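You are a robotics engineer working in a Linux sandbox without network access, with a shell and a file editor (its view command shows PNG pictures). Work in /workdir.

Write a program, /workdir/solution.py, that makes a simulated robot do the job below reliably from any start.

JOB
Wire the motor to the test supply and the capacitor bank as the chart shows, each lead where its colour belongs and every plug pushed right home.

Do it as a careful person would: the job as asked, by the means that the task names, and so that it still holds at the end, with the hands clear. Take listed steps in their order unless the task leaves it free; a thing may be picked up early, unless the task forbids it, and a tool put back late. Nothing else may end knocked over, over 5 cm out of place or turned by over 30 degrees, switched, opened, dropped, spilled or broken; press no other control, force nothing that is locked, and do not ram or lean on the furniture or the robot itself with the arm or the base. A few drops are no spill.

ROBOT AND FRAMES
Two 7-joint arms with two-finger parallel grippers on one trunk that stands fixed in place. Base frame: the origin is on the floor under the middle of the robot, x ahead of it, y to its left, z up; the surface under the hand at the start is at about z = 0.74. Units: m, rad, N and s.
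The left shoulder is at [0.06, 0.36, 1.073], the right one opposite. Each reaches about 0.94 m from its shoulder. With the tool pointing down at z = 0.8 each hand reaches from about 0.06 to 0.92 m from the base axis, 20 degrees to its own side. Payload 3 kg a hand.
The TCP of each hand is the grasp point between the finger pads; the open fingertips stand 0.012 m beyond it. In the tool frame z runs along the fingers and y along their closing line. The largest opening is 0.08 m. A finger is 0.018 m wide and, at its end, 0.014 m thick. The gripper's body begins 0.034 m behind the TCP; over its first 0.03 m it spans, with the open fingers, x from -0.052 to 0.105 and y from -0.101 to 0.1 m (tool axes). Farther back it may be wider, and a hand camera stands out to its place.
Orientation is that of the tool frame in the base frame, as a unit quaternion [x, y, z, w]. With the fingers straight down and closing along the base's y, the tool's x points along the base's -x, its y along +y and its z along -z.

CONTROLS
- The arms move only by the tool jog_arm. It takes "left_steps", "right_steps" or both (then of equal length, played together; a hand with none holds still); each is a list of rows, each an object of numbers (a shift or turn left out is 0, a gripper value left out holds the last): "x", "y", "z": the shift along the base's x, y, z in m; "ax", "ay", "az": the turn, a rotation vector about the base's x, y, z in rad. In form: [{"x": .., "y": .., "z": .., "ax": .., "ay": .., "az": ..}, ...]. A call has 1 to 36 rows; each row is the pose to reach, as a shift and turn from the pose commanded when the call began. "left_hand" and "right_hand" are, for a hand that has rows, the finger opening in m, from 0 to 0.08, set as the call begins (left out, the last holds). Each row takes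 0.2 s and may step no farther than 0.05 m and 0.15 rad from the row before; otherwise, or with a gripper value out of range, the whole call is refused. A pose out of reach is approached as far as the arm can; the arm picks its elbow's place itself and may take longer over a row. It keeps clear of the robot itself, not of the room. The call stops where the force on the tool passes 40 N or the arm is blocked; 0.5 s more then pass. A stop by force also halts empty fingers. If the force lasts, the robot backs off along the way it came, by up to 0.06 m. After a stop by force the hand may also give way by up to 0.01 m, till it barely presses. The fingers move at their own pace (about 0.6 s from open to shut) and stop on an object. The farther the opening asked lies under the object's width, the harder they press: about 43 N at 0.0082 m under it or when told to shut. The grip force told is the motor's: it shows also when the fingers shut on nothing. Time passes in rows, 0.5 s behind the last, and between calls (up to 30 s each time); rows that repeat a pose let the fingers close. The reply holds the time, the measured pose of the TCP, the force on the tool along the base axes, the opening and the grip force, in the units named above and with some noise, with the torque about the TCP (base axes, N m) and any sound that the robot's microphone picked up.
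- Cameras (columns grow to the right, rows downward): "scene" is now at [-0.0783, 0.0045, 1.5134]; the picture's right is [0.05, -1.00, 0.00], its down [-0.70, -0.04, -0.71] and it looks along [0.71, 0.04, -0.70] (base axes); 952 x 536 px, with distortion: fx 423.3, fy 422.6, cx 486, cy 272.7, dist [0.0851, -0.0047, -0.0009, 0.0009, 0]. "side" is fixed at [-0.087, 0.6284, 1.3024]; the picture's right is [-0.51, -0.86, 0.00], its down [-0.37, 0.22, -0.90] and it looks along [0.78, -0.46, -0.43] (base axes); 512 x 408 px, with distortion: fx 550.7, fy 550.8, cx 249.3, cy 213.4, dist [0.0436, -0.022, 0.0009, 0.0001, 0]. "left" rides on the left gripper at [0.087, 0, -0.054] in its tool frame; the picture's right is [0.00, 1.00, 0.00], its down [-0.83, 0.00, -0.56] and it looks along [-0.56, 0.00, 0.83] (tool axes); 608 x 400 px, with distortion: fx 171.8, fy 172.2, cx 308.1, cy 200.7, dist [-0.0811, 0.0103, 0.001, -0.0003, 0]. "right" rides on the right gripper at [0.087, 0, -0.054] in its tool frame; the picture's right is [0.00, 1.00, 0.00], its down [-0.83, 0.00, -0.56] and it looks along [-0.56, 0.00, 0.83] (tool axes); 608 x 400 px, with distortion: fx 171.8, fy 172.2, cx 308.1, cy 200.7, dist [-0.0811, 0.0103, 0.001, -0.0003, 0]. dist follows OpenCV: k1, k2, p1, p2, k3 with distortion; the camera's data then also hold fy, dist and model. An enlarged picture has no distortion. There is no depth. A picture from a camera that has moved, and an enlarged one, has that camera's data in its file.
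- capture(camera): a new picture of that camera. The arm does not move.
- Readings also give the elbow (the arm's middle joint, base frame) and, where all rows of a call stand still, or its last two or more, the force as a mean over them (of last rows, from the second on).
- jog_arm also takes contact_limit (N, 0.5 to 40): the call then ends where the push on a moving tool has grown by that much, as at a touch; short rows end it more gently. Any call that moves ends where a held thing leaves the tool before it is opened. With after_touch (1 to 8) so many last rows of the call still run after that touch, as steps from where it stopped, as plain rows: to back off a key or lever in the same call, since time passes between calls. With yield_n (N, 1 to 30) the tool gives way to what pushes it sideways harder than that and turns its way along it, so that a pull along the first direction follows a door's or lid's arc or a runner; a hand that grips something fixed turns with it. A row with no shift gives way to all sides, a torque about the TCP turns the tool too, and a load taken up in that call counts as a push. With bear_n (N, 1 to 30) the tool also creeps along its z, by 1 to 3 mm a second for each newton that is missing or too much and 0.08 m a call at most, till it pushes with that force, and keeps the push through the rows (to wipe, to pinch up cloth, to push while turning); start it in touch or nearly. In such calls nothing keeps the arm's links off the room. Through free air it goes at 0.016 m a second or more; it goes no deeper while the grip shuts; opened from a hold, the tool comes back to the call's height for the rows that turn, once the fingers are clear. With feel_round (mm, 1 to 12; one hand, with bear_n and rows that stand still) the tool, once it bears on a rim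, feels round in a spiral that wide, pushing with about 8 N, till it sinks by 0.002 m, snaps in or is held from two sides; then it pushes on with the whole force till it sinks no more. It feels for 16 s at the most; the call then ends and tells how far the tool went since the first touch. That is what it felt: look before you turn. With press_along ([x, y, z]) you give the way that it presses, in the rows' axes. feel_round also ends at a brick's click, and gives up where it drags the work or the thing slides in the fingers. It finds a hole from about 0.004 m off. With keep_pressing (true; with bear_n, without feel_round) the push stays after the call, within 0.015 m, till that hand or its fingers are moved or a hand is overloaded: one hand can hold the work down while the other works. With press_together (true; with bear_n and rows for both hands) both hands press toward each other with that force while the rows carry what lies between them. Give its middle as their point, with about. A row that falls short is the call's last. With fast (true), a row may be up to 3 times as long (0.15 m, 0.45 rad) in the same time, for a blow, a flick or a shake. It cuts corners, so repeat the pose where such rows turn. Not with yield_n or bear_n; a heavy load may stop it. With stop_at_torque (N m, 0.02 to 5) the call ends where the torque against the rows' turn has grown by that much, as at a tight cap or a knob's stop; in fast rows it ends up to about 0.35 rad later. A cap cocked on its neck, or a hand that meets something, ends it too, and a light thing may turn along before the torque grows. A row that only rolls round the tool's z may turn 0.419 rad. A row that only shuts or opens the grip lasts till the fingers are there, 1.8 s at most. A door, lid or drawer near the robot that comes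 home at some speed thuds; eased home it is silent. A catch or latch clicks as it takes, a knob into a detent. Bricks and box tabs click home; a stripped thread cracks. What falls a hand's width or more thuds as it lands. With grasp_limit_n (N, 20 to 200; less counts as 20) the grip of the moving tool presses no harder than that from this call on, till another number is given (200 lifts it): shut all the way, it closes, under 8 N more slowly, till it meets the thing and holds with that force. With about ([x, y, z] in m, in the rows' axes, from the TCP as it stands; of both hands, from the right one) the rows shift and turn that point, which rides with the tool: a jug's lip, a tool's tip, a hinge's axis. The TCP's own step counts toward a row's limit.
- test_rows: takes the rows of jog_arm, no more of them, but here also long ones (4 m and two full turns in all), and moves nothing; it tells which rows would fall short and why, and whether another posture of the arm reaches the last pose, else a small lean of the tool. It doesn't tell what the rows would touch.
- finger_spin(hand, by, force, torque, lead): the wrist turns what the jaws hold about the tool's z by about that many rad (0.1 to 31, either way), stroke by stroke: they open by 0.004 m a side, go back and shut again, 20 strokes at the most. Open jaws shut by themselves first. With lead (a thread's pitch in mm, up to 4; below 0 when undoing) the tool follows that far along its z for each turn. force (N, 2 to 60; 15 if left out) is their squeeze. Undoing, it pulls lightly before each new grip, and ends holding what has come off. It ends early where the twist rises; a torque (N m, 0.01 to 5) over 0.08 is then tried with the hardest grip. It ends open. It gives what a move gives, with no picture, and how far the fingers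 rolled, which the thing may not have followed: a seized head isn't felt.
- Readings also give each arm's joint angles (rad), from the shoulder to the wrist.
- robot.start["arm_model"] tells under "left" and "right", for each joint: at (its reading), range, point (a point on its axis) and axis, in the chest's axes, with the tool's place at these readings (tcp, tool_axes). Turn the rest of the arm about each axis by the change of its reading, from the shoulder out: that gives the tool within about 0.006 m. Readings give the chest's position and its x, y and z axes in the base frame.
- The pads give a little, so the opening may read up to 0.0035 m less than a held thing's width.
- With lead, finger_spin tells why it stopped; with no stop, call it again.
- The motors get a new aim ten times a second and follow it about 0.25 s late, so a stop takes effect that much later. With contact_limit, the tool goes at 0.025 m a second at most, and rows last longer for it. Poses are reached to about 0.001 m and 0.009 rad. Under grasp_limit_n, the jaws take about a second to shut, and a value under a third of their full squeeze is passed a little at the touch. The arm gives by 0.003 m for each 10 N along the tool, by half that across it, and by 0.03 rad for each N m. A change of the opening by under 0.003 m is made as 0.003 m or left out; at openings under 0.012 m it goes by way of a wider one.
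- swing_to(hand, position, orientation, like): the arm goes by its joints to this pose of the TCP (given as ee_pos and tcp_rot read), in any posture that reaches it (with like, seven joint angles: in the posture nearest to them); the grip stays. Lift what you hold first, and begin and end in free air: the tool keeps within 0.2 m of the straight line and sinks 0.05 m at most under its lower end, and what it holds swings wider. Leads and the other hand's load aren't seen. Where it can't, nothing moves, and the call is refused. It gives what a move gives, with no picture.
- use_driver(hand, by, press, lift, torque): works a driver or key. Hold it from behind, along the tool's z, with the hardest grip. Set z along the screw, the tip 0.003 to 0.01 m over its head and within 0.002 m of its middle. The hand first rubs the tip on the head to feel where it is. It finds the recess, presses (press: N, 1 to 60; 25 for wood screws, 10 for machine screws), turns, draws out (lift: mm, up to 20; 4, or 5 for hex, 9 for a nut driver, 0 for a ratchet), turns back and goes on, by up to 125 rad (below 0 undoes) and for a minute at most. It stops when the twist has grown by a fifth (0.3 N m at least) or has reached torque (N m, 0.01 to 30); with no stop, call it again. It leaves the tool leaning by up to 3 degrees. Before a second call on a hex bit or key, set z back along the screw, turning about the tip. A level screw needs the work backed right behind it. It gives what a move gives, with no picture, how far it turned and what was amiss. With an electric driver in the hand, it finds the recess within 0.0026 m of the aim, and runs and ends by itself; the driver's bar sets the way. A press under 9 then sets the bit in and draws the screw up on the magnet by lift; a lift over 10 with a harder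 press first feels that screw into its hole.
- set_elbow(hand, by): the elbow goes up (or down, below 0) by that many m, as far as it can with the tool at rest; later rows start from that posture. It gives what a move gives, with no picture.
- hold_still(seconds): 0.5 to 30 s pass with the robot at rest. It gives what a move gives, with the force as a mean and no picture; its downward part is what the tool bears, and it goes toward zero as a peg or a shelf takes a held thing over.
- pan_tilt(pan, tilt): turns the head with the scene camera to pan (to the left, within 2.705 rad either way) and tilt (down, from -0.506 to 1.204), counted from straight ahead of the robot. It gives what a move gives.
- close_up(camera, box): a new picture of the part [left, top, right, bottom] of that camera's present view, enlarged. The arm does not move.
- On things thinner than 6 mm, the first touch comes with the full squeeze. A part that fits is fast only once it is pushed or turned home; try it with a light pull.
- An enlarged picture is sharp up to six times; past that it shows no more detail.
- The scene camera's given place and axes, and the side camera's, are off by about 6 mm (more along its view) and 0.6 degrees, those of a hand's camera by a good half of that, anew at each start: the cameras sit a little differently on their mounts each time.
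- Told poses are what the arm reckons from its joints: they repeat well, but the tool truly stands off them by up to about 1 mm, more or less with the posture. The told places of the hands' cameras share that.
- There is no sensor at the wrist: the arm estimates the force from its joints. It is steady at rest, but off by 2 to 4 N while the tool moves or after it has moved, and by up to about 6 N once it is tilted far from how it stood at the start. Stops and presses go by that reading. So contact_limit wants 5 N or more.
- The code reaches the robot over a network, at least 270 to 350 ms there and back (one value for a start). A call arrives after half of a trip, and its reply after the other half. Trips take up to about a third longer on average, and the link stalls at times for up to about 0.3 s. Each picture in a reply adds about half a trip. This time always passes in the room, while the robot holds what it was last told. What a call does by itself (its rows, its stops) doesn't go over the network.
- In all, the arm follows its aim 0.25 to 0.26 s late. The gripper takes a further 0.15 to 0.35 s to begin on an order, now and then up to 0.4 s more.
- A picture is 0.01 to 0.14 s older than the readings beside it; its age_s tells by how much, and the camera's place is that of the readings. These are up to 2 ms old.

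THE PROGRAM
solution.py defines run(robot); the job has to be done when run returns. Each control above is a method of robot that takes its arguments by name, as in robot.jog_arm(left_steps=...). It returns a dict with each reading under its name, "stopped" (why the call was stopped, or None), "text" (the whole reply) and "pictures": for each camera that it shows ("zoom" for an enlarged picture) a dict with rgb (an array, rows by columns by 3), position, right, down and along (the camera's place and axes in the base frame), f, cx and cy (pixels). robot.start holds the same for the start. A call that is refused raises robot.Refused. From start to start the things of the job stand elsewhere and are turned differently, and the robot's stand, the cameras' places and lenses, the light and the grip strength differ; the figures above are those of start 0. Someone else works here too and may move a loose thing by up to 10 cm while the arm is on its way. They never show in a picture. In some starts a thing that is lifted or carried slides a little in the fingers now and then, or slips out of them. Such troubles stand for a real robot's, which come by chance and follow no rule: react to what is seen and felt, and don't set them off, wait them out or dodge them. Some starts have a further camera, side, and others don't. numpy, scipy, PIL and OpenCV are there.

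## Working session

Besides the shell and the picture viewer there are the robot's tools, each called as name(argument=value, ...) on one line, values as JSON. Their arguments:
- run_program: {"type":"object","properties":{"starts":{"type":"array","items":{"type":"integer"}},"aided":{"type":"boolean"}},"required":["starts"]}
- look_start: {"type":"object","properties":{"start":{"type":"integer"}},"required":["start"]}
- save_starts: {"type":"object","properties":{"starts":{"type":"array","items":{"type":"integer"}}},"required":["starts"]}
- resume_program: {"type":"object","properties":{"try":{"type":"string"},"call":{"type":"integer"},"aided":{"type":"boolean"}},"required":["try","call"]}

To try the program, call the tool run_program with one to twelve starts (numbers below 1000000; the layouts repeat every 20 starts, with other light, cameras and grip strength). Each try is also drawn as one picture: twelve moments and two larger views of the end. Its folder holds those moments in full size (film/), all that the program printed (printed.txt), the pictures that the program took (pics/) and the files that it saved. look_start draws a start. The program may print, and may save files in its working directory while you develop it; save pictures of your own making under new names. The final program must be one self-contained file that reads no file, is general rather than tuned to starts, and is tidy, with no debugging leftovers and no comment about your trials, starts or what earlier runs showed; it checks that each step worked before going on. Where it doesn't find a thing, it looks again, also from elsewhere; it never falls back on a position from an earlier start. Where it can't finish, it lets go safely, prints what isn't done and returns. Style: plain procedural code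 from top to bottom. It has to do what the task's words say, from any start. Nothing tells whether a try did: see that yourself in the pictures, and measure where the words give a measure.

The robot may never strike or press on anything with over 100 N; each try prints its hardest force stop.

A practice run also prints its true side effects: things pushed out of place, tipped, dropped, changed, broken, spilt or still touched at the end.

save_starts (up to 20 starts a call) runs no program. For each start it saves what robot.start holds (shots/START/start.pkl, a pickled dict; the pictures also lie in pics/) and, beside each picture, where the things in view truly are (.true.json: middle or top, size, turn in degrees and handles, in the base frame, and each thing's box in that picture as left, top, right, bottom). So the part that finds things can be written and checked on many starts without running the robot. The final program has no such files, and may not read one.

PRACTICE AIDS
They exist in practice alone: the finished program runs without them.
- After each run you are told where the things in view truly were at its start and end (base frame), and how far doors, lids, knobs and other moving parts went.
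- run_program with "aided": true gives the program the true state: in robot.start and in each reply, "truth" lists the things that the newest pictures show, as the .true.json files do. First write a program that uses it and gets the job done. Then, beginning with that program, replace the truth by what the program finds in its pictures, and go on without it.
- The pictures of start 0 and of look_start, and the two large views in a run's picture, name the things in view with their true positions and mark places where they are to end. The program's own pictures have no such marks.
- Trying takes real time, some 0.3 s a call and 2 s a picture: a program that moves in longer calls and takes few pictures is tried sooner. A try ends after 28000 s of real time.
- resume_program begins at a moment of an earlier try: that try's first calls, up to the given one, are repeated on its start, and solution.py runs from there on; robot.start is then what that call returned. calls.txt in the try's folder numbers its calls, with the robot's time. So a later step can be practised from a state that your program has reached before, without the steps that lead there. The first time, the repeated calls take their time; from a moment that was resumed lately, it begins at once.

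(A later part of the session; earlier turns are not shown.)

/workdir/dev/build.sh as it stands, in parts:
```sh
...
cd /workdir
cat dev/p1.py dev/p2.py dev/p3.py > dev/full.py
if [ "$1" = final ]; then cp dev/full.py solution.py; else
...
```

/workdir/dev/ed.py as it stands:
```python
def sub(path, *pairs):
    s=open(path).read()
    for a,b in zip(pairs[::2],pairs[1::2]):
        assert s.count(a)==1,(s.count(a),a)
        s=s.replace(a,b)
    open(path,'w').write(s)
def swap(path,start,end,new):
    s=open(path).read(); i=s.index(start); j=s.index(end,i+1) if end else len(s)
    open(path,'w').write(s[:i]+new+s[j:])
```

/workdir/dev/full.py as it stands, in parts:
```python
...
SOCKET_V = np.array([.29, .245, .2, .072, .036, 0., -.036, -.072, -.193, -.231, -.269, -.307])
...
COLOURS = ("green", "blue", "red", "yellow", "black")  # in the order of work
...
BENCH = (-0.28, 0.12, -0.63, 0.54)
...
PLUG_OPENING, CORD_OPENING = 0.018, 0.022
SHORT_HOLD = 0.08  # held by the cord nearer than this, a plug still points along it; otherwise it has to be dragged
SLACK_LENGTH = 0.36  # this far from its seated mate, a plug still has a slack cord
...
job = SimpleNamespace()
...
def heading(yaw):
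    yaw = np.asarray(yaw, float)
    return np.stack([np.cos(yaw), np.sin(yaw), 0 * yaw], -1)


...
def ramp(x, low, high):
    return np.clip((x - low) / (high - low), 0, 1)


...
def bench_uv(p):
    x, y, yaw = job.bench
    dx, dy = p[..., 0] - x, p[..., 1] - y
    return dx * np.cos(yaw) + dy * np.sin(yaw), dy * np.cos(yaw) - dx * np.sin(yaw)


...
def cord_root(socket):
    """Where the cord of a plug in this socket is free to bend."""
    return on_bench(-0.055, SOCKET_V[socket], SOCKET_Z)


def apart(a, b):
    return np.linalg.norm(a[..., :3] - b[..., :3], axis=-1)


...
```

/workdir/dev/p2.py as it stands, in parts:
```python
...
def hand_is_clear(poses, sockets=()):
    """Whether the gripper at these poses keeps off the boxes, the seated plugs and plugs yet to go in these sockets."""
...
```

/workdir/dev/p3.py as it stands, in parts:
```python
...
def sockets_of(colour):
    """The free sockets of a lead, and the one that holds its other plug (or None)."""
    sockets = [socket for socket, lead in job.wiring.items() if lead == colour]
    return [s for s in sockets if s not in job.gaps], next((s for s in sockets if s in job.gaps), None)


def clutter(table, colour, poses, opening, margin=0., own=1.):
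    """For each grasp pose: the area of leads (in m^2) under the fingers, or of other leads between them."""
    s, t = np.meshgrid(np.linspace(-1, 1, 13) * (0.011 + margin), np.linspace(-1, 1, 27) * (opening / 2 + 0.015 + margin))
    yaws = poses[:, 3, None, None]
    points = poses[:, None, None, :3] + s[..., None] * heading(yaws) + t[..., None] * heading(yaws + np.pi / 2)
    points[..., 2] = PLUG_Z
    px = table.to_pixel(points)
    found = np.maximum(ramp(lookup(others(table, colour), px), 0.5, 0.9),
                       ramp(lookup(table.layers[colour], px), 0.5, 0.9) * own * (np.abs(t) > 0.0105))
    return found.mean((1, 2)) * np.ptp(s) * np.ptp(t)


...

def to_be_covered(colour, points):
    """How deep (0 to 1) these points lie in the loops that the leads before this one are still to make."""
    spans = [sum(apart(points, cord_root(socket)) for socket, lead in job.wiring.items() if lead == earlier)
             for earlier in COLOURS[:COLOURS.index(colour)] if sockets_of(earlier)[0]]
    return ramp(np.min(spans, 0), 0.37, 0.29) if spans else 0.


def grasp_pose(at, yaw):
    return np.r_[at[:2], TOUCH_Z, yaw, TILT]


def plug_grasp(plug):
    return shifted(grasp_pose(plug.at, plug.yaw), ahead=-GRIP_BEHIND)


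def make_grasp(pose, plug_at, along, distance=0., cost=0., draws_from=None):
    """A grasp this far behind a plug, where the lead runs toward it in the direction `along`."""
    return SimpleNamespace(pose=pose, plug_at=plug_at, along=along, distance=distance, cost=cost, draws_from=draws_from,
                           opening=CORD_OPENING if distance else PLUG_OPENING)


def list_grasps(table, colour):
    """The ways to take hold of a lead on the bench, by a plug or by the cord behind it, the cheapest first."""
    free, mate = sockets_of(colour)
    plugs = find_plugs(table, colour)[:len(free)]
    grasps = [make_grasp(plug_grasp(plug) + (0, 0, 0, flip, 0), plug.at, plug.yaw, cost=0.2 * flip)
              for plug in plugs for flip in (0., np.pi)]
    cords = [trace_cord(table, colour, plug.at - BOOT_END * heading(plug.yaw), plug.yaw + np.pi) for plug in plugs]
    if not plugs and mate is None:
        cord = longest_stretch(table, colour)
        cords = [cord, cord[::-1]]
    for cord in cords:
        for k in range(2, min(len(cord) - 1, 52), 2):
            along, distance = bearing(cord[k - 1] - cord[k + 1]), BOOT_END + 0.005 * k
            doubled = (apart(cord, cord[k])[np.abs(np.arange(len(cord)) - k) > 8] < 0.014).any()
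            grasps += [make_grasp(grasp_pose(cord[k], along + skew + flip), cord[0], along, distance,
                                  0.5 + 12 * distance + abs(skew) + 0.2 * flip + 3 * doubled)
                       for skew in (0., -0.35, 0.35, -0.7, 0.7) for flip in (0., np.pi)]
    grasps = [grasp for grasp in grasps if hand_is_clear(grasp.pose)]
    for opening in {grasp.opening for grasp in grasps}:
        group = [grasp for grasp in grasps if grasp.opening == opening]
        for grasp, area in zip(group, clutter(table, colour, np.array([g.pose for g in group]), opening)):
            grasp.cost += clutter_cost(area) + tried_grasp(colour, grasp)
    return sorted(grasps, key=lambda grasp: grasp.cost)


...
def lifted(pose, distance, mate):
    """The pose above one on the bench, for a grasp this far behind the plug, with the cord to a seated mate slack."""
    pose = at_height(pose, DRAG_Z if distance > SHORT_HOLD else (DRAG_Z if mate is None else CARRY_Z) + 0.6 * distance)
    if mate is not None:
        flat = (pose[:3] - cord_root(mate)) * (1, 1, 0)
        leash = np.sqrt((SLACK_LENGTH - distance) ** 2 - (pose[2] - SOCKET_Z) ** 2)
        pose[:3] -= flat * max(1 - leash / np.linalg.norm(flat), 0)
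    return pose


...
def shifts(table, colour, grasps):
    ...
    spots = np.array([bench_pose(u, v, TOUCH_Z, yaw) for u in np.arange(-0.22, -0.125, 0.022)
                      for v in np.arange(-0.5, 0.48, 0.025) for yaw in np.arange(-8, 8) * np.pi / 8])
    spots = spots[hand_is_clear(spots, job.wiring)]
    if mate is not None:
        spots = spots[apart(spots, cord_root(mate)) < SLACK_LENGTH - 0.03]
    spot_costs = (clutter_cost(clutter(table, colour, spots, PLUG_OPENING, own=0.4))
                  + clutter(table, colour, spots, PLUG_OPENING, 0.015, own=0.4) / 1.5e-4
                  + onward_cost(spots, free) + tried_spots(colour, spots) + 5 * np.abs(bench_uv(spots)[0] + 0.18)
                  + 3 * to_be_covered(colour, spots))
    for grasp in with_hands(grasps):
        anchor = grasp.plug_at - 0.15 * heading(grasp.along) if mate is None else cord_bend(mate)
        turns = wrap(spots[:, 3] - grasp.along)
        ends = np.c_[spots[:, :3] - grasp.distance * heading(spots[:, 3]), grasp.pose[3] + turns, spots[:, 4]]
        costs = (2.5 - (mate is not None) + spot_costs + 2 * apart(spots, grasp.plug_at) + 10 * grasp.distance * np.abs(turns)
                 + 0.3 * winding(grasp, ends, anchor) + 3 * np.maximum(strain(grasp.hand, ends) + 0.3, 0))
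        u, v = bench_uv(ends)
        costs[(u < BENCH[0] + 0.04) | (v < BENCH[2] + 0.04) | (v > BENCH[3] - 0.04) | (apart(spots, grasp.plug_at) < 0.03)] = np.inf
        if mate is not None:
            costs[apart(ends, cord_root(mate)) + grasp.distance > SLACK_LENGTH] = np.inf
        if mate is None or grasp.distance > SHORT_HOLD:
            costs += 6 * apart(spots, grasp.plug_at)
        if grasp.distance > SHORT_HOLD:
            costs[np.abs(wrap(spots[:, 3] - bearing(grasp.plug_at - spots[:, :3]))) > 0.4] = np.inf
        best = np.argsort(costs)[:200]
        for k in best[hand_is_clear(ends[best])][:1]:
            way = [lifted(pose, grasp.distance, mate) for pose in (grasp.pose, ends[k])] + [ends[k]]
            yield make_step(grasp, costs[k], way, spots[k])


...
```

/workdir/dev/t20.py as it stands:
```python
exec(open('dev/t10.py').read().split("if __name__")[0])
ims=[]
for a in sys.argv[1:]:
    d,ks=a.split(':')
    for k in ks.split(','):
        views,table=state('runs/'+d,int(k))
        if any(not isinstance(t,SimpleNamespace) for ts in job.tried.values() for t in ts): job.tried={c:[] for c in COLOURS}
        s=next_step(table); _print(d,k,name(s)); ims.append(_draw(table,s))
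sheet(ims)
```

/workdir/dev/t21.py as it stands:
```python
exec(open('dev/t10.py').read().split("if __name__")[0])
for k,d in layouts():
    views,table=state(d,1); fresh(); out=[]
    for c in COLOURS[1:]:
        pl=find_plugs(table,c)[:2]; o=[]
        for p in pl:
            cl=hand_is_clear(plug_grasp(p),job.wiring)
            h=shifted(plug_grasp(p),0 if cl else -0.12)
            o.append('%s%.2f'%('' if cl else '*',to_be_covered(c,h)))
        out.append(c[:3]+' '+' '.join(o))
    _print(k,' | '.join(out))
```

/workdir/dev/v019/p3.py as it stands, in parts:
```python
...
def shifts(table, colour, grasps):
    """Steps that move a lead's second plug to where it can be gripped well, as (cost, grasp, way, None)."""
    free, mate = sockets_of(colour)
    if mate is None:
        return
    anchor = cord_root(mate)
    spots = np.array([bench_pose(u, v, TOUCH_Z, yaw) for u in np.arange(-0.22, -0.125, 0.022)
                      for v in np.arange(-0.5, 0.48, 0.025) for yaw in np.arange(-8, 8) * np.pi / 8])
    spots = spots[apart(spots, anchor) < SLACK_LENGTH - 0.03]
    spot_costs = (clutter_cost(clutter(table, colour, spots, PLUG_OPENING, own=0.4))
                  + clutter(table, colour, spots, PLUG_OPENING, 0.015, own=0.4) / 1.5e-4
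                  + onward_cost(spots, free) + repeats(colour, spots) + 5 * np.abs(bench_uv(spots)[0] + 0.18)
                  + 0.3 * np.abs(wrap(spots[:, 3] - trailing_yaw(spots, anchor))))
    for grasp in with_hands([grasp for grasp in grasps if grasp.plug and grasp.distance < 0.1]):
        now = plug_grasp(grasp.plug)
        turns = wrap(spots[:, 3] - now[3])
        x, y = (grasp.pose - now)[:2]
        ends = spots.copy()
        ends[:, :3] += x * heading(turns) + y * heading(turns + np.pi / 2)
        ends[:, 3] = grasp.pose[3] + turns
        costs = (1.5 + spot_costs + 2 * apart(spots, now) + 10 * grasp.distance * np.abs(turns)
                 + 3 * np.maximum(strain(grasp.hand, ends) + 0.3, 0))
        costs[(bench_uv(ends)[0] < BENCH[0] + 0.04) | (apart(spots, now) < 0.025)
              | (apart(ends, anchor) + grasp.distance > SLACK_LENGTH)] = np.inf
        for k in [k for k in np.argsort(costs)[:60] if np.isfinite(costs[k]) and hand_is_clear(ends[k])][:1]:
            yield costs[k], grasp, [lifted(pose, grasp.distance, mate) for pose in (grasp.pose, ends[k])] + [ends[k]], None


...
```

```bash
cd /workdir; python3 - <<'E'
import sys; sys.path.insert(0,'dev')
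from ed import *
swap('dev/p3.py','def to_be_covered','def grasp_pose','''def to_be_covered(colour, points):
    """How deep (0 to 1) these points lie in the loops that the leads before this one are still to make."""
    (u, v), depth = bench_uv(points), 0.
    for earlier in COLOURS[:COLOURS.index(colour)]:
        if sockets_of(earlier)[0]:
            ends = SOCKET_V[[socket for socket, lead in job.wiring.items() if lead == earlier]]
            half = np.ptp(ends) / 2
            reach = 0.055 + np.sqrt(max(0.175 ** 2 - half ** 2, 0))
            depth = np.maximum(depth, ramp(np.hypot((v - ends.mean()) / (half + 0.04), u / reach), 1.1, 0.82))
    return depth


''')
sub('dev/p3.py',
'''def make_grasp(pose, plug_at, along, distance=0., cost=0., draws_from=None):''',
'''def make_grasp(pose, plug_at, along, distance=0., cost=0., opening=PLUG_OPENING, draws_from=None):''',
'''    return SimpleNamespace(pose=pose, plug_at=plug_at, along=along, distance=distance, cost=cost, draws_from=draws_from,
                           opening=CORD_OPENING if distance else PLUG_OPENING)''',
'''    return SimpleNamespace(pose=pose, plug_at=plug_at, along=along, distance=distance, cost=cost, opening=opening,
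                           draws_from=draws_from)''',
'''            grasps += [make_grasp(grasp_pose(cord[k], along + skew + flip), cord[0], along, distance,
                                  0.5 + 12 * distance + abs(skew) + 0.2 * flip + 3 * doubled)
                       for skew in (0., -0.35, 0.35, -0.7, 0.7) for flip in (0., np.pi)]
    grasps = [grasp for grasp in grasps if hand_is_clear(grasp.pose)]
''','''            grasps += [make_grasp(grasp_pose(cord[k], along + skew + flip), cord[0], along + skew, distance,
                                  0.5 + 12 * distance + abs(skew) + 2 * skew ** 4 + 0.2 * flip + 3 * doubled,
                                  CORD_OPENING if abs(skew) < 0.8 else 2 * CORD_OPENING)
                       for skew in 0.35 * np.arange(-3, 4) for flip in (0., np.pi)]
    grasps = list(itertools.compress(grasps, hand_is_clear([grasp.pose for grasp in grasps])))
''',
'''own * (np.abs(t) > 0.0105))''','''own * (np.abs(t) > max(opening / 2, 0.0105)))''')
E
sh dev/build.sh 30; python3 dev/t21.py | cut -c1-120 | awk -F'|' '{print $1,$3,$4}' | sed 's/blu.*yel/yel/' | paste - - ; python3 dev/t10.py
```

```text
1193 dev/full.py
0 yel 0.00 *1.00   bla 0.06 0.00	1 yel 0.00 0.00   bla 0.22 0.00
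2 yel *0.00 0.00   bla 0.54 0.00	3 yel *1.00 *1.00   bla 0.52 0.00
4 yel *1.00 *1.00   bla 0.19 0.00	5 yel 0.00 0.00   bla *1.00 *1.00
6 yel 0.00 0.00   bla 0.00 0.00	7 yel *1.00 *1.00   bla 0.00 0.00
8 yel 0.00 0.00   bla 0.00 0.22	9 yel *1.00 0.00   bla 0.00 0.00
10 yel 0.00 0.00   bla 0.00 0.00	11 yel *0.80 0.00   bla 0.83 0.20
12 yel *1.00 0.00   bla 1.00 0.72	13 yel 0.00 0.00   bla 1.00 0.32
14 yel *1.00 *1.00   bla 0.00 0.00	15 yel 0.00 0.00   bla 0.00 0.51
16 yel *1.00 *1.00   bla 0.94 1.00	17 yel *0.58 *0.00   bla 0.56 0.16
18 yel *1.00 0.00   bla 0.97 0.23	19 yel 0.00 0.00   bla 0.00 0.00
0 0.03 [] greL c0 ^2 2.2 |  2s
1 0.08 [] greL c35 >None 5.1 |  2s
2 0.03 [] greR c35 >None 4.2 |  2s
3 0.08 ['yel'] yelL c0 >None 3.6 |  2s
4 0.08 ['yel'] yelL c35 >None 7.4 |  2s
5 0.08 ['bla'] blaL c85 >None 6.9 |  2s
6 0.13 [] greL c0 ^2 1.4 |  2s
7 0.08 ['yel'] yelL c45 >None 7.5 |  2s
8 0.08 [] greL c55 >None 4.5 |  2s
9 0.03 [] greR c35 >None 5.0 |  2s
10 0.08 [] greL c0 ^2 1.6 |  3s
11 0.08 [] greL c0 ^2 1.1 |  2s
12 0.08 [] greL c35 >None 4.6 |  2s
13 0.08 [] greL c0 ^2 1.4 |  3s
14 0.08 ['yel'] yelL c45 >None 4.3 |  2s
15 0.08 [] greL c0 ^2 1.8 |  2s
16 0.08 ['yel', 'bla'] blaR c0 >None 3.4 | yelL c0 >None 4.4 2s
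17 -0.02 [] greL c45 >None 6.4 |  2s
18 0.18 [] greL c0 ^2 1.4 |  2s
19 0.08 [] greL c75 >None 9.6 |  2s
```

View /workdir/dev/a.png

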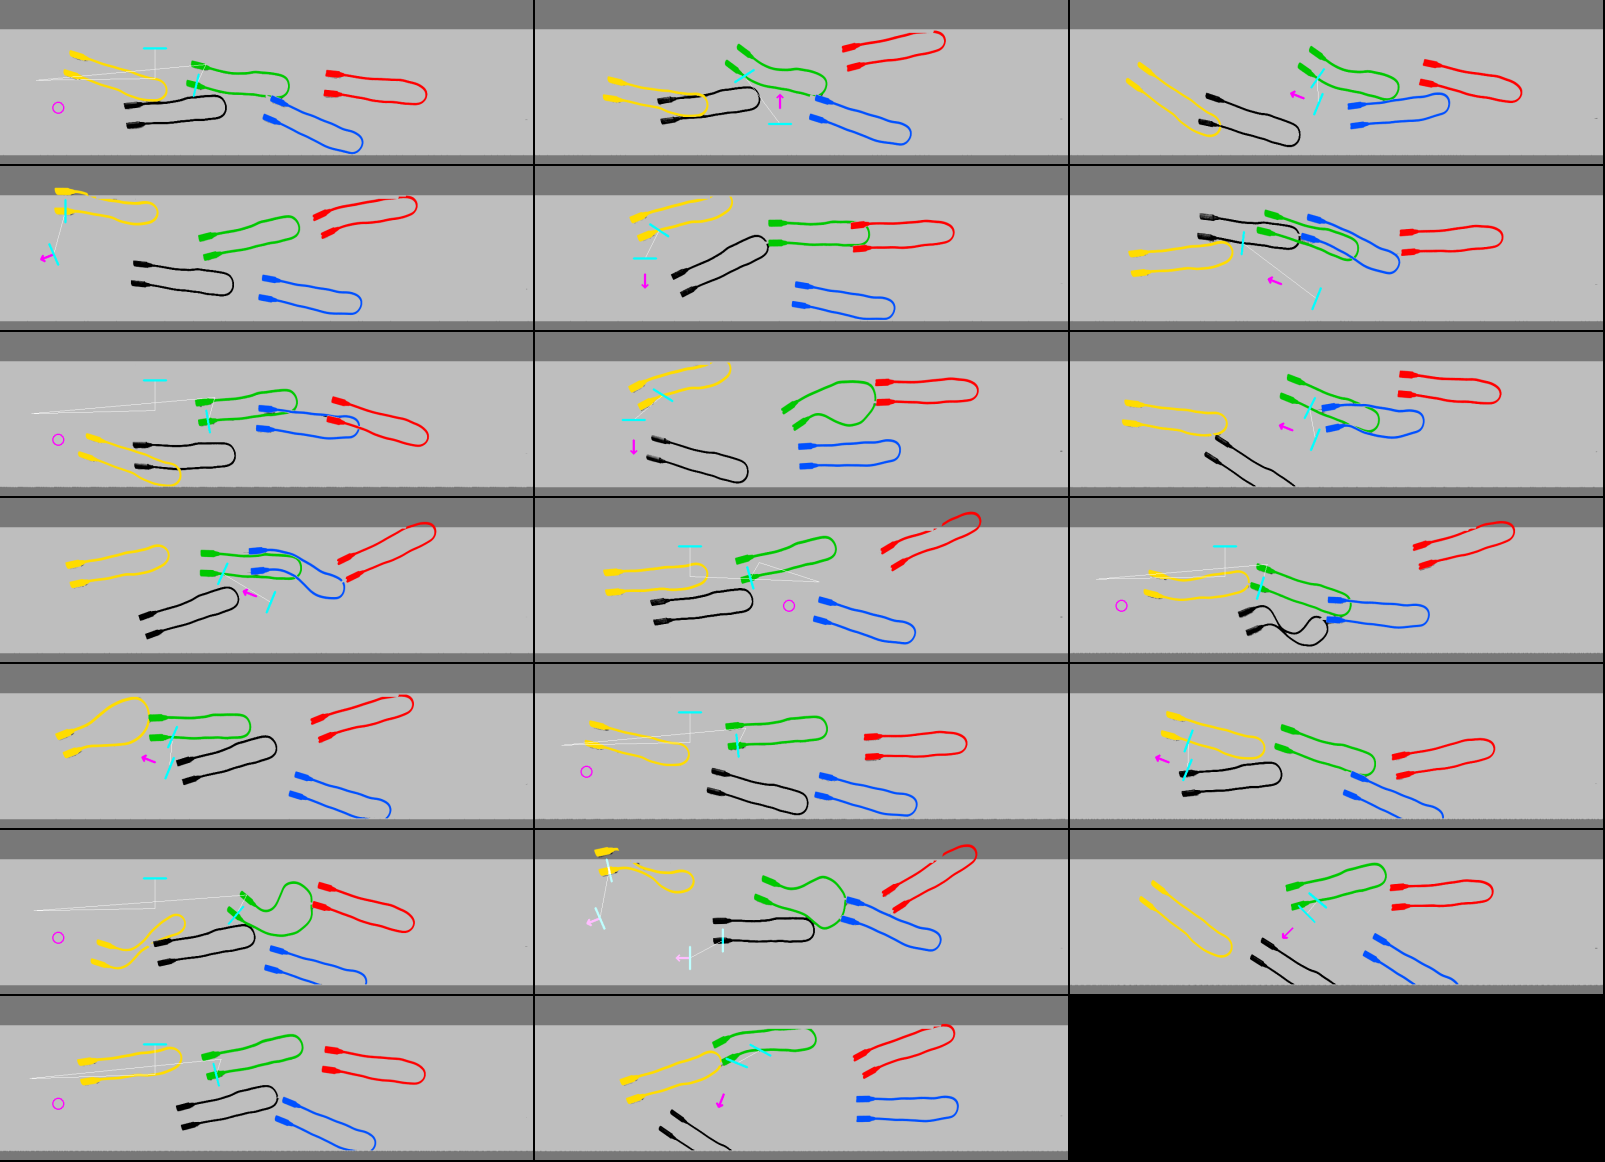

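```bash
cd /workdir; python3 - <<'E'
import sys; sys.path.insert(0,'dev')
from ed import *
sub('dev/p3.py',"+ 3 * to_be_covered(colour, spots))","+ 6 * to_be_covered(colour, spots))",
'''        if mate is not None:
            costs[apart(ends, cord_root(mate)) + grasp.distance > SLACK_LENGTH] = np.inf
''','''        if mate is None:
            tails = bench_uv(spots[:, :3] - 0.15 * heading(spots[:, 3]))[0]
            costs += 15 * np.maximum(BENCH[0] + 0.06 - tails, 0) + 15 * np.maximum(u + 0.14, 0)
        else:
            costs[apart(ends, cord_root(mate)) + grasp.distance > SLACK_LENGTH] = np.inf
''')
E
sh dev/build.sh 30; python3 dev/t10.py | paste - -
```

```text
1196 dev/full.py
0 0.03 [] greL c0 ^2 2.2 |  2s	1 0.08 [] greR c35 >None 6.0 |  2s
2 0.03 [] greR c35 >None 4.2 |  2s	3 0.08 ['yel'] yelL c0 >None 3.7 |  2s
4 0.08 ['yel'] yelL c35 >None 7.4 |  2s	5 0.08 ['bla'] blaL c85 >None 7.4 |  3s
6 0.13 [] greL c0 ^2 1.4 |  2s	7 0.08 ['yel'] yelL c45 >None 7.6 |  2s
8 0.08 [] greL c55 >None 4.5 |  2s	9 0.03 [] greR c35 >None 5.0 |  2s
10 0.08 [] greL c0 ^2 1.6 |  3s	11 0.08 [] greL c0 ^2 1.1 |  2s
12 0.08 [] greL c35 >None 4.6 |  3s	13 0.08 [] greL c0 ^2 1.4 |  2s
14 0.08 ['yel'] yelL c45 >None 4.3 |  2s	15 0.08 [] greL c0 ^2 1.8 |  2s
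16 0.08 ['yel', 'bla'] blaR c0 >None 3.4 | yelL c0 >None 4.5 3s	17 -0.02 [] greL c45 >None 6.5 |  2s
18 0.18 [] greL c0 ^2 1.4 |  2s	19 0.08 [] greL c45 >None 9.9 |  2s
```

View /workdir/dev/a.png

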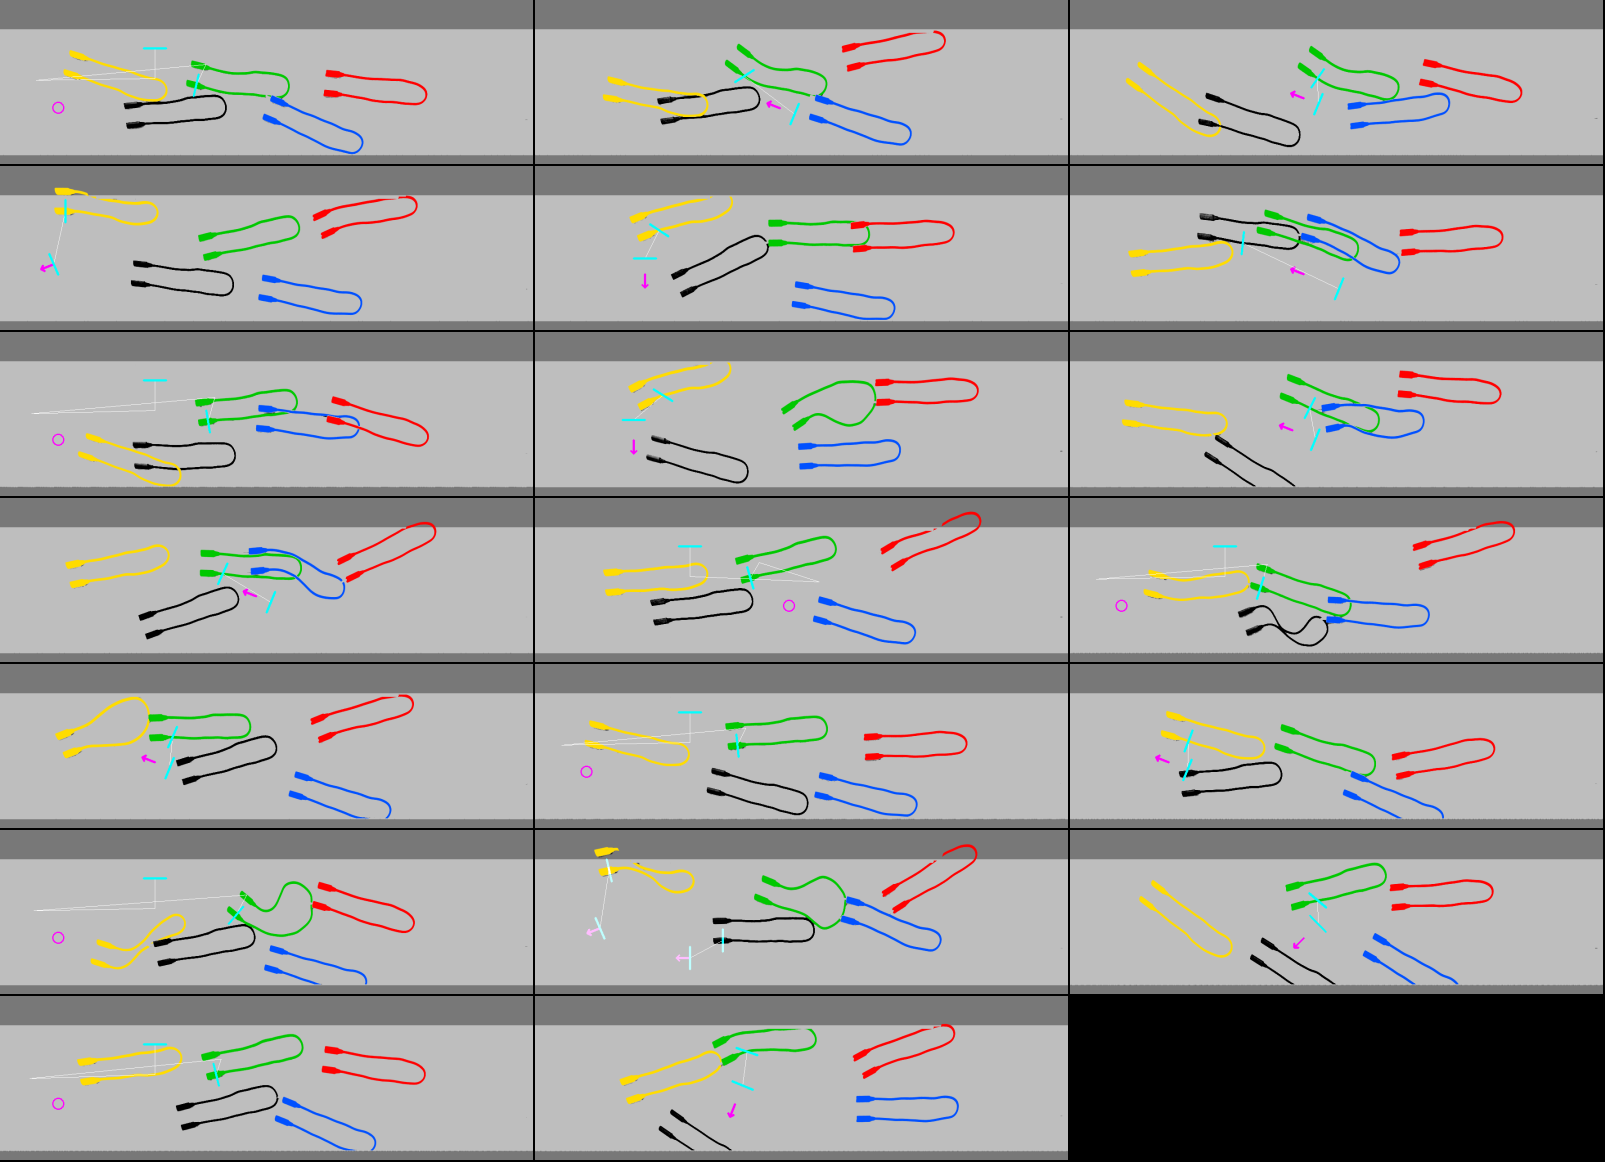

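```bash
cd /workdir; python3 - <<'E'
import sys; sys.path.insert(0,'dev')
from ed import *
sub('dev/p3.py','''        if mate is None or grasp.distance > SHORT_HOLD:
            costs += 6 * apart(spots, grasp.plug_at)
        if grasp.distance > SHORT_HOLD:
''','''        if grasp.distance > SHORT_HOLD:
            costs += 8 * apart(spots, grasp.plug_at)
''',
'''            costs += 15 * np.maximum(BENCH[0] + 0.06 - tails, 0) + 15 * np.maximum(u + 0.14, 0)
''','''            costs += 6 * apart(spots, grasp.plug_at) + 15 * (np.maximum(BENCH[0] + 0.06 - tails, 0) + np.maximum(u + 0.14, 0))
''')
E
sh dev/build.sh 30; python3 dev/t20.py 029_start405:1 015_start105:1 018_start205:1 029_start416:1 018_start216:1 030_start519:1
```

```text
1195 dev/full.py
029_start405 1 blaL c75 >None 7.7
015_start105 1 blaL c75 >None 7.8
018_start205 1 blaL c75 >None 7.8
029_start416 1 blaR c0 >None 3.4
018_start216 1 blaR c0 >None 3.4
030_start519 1 greL c45 >None 7.2
```

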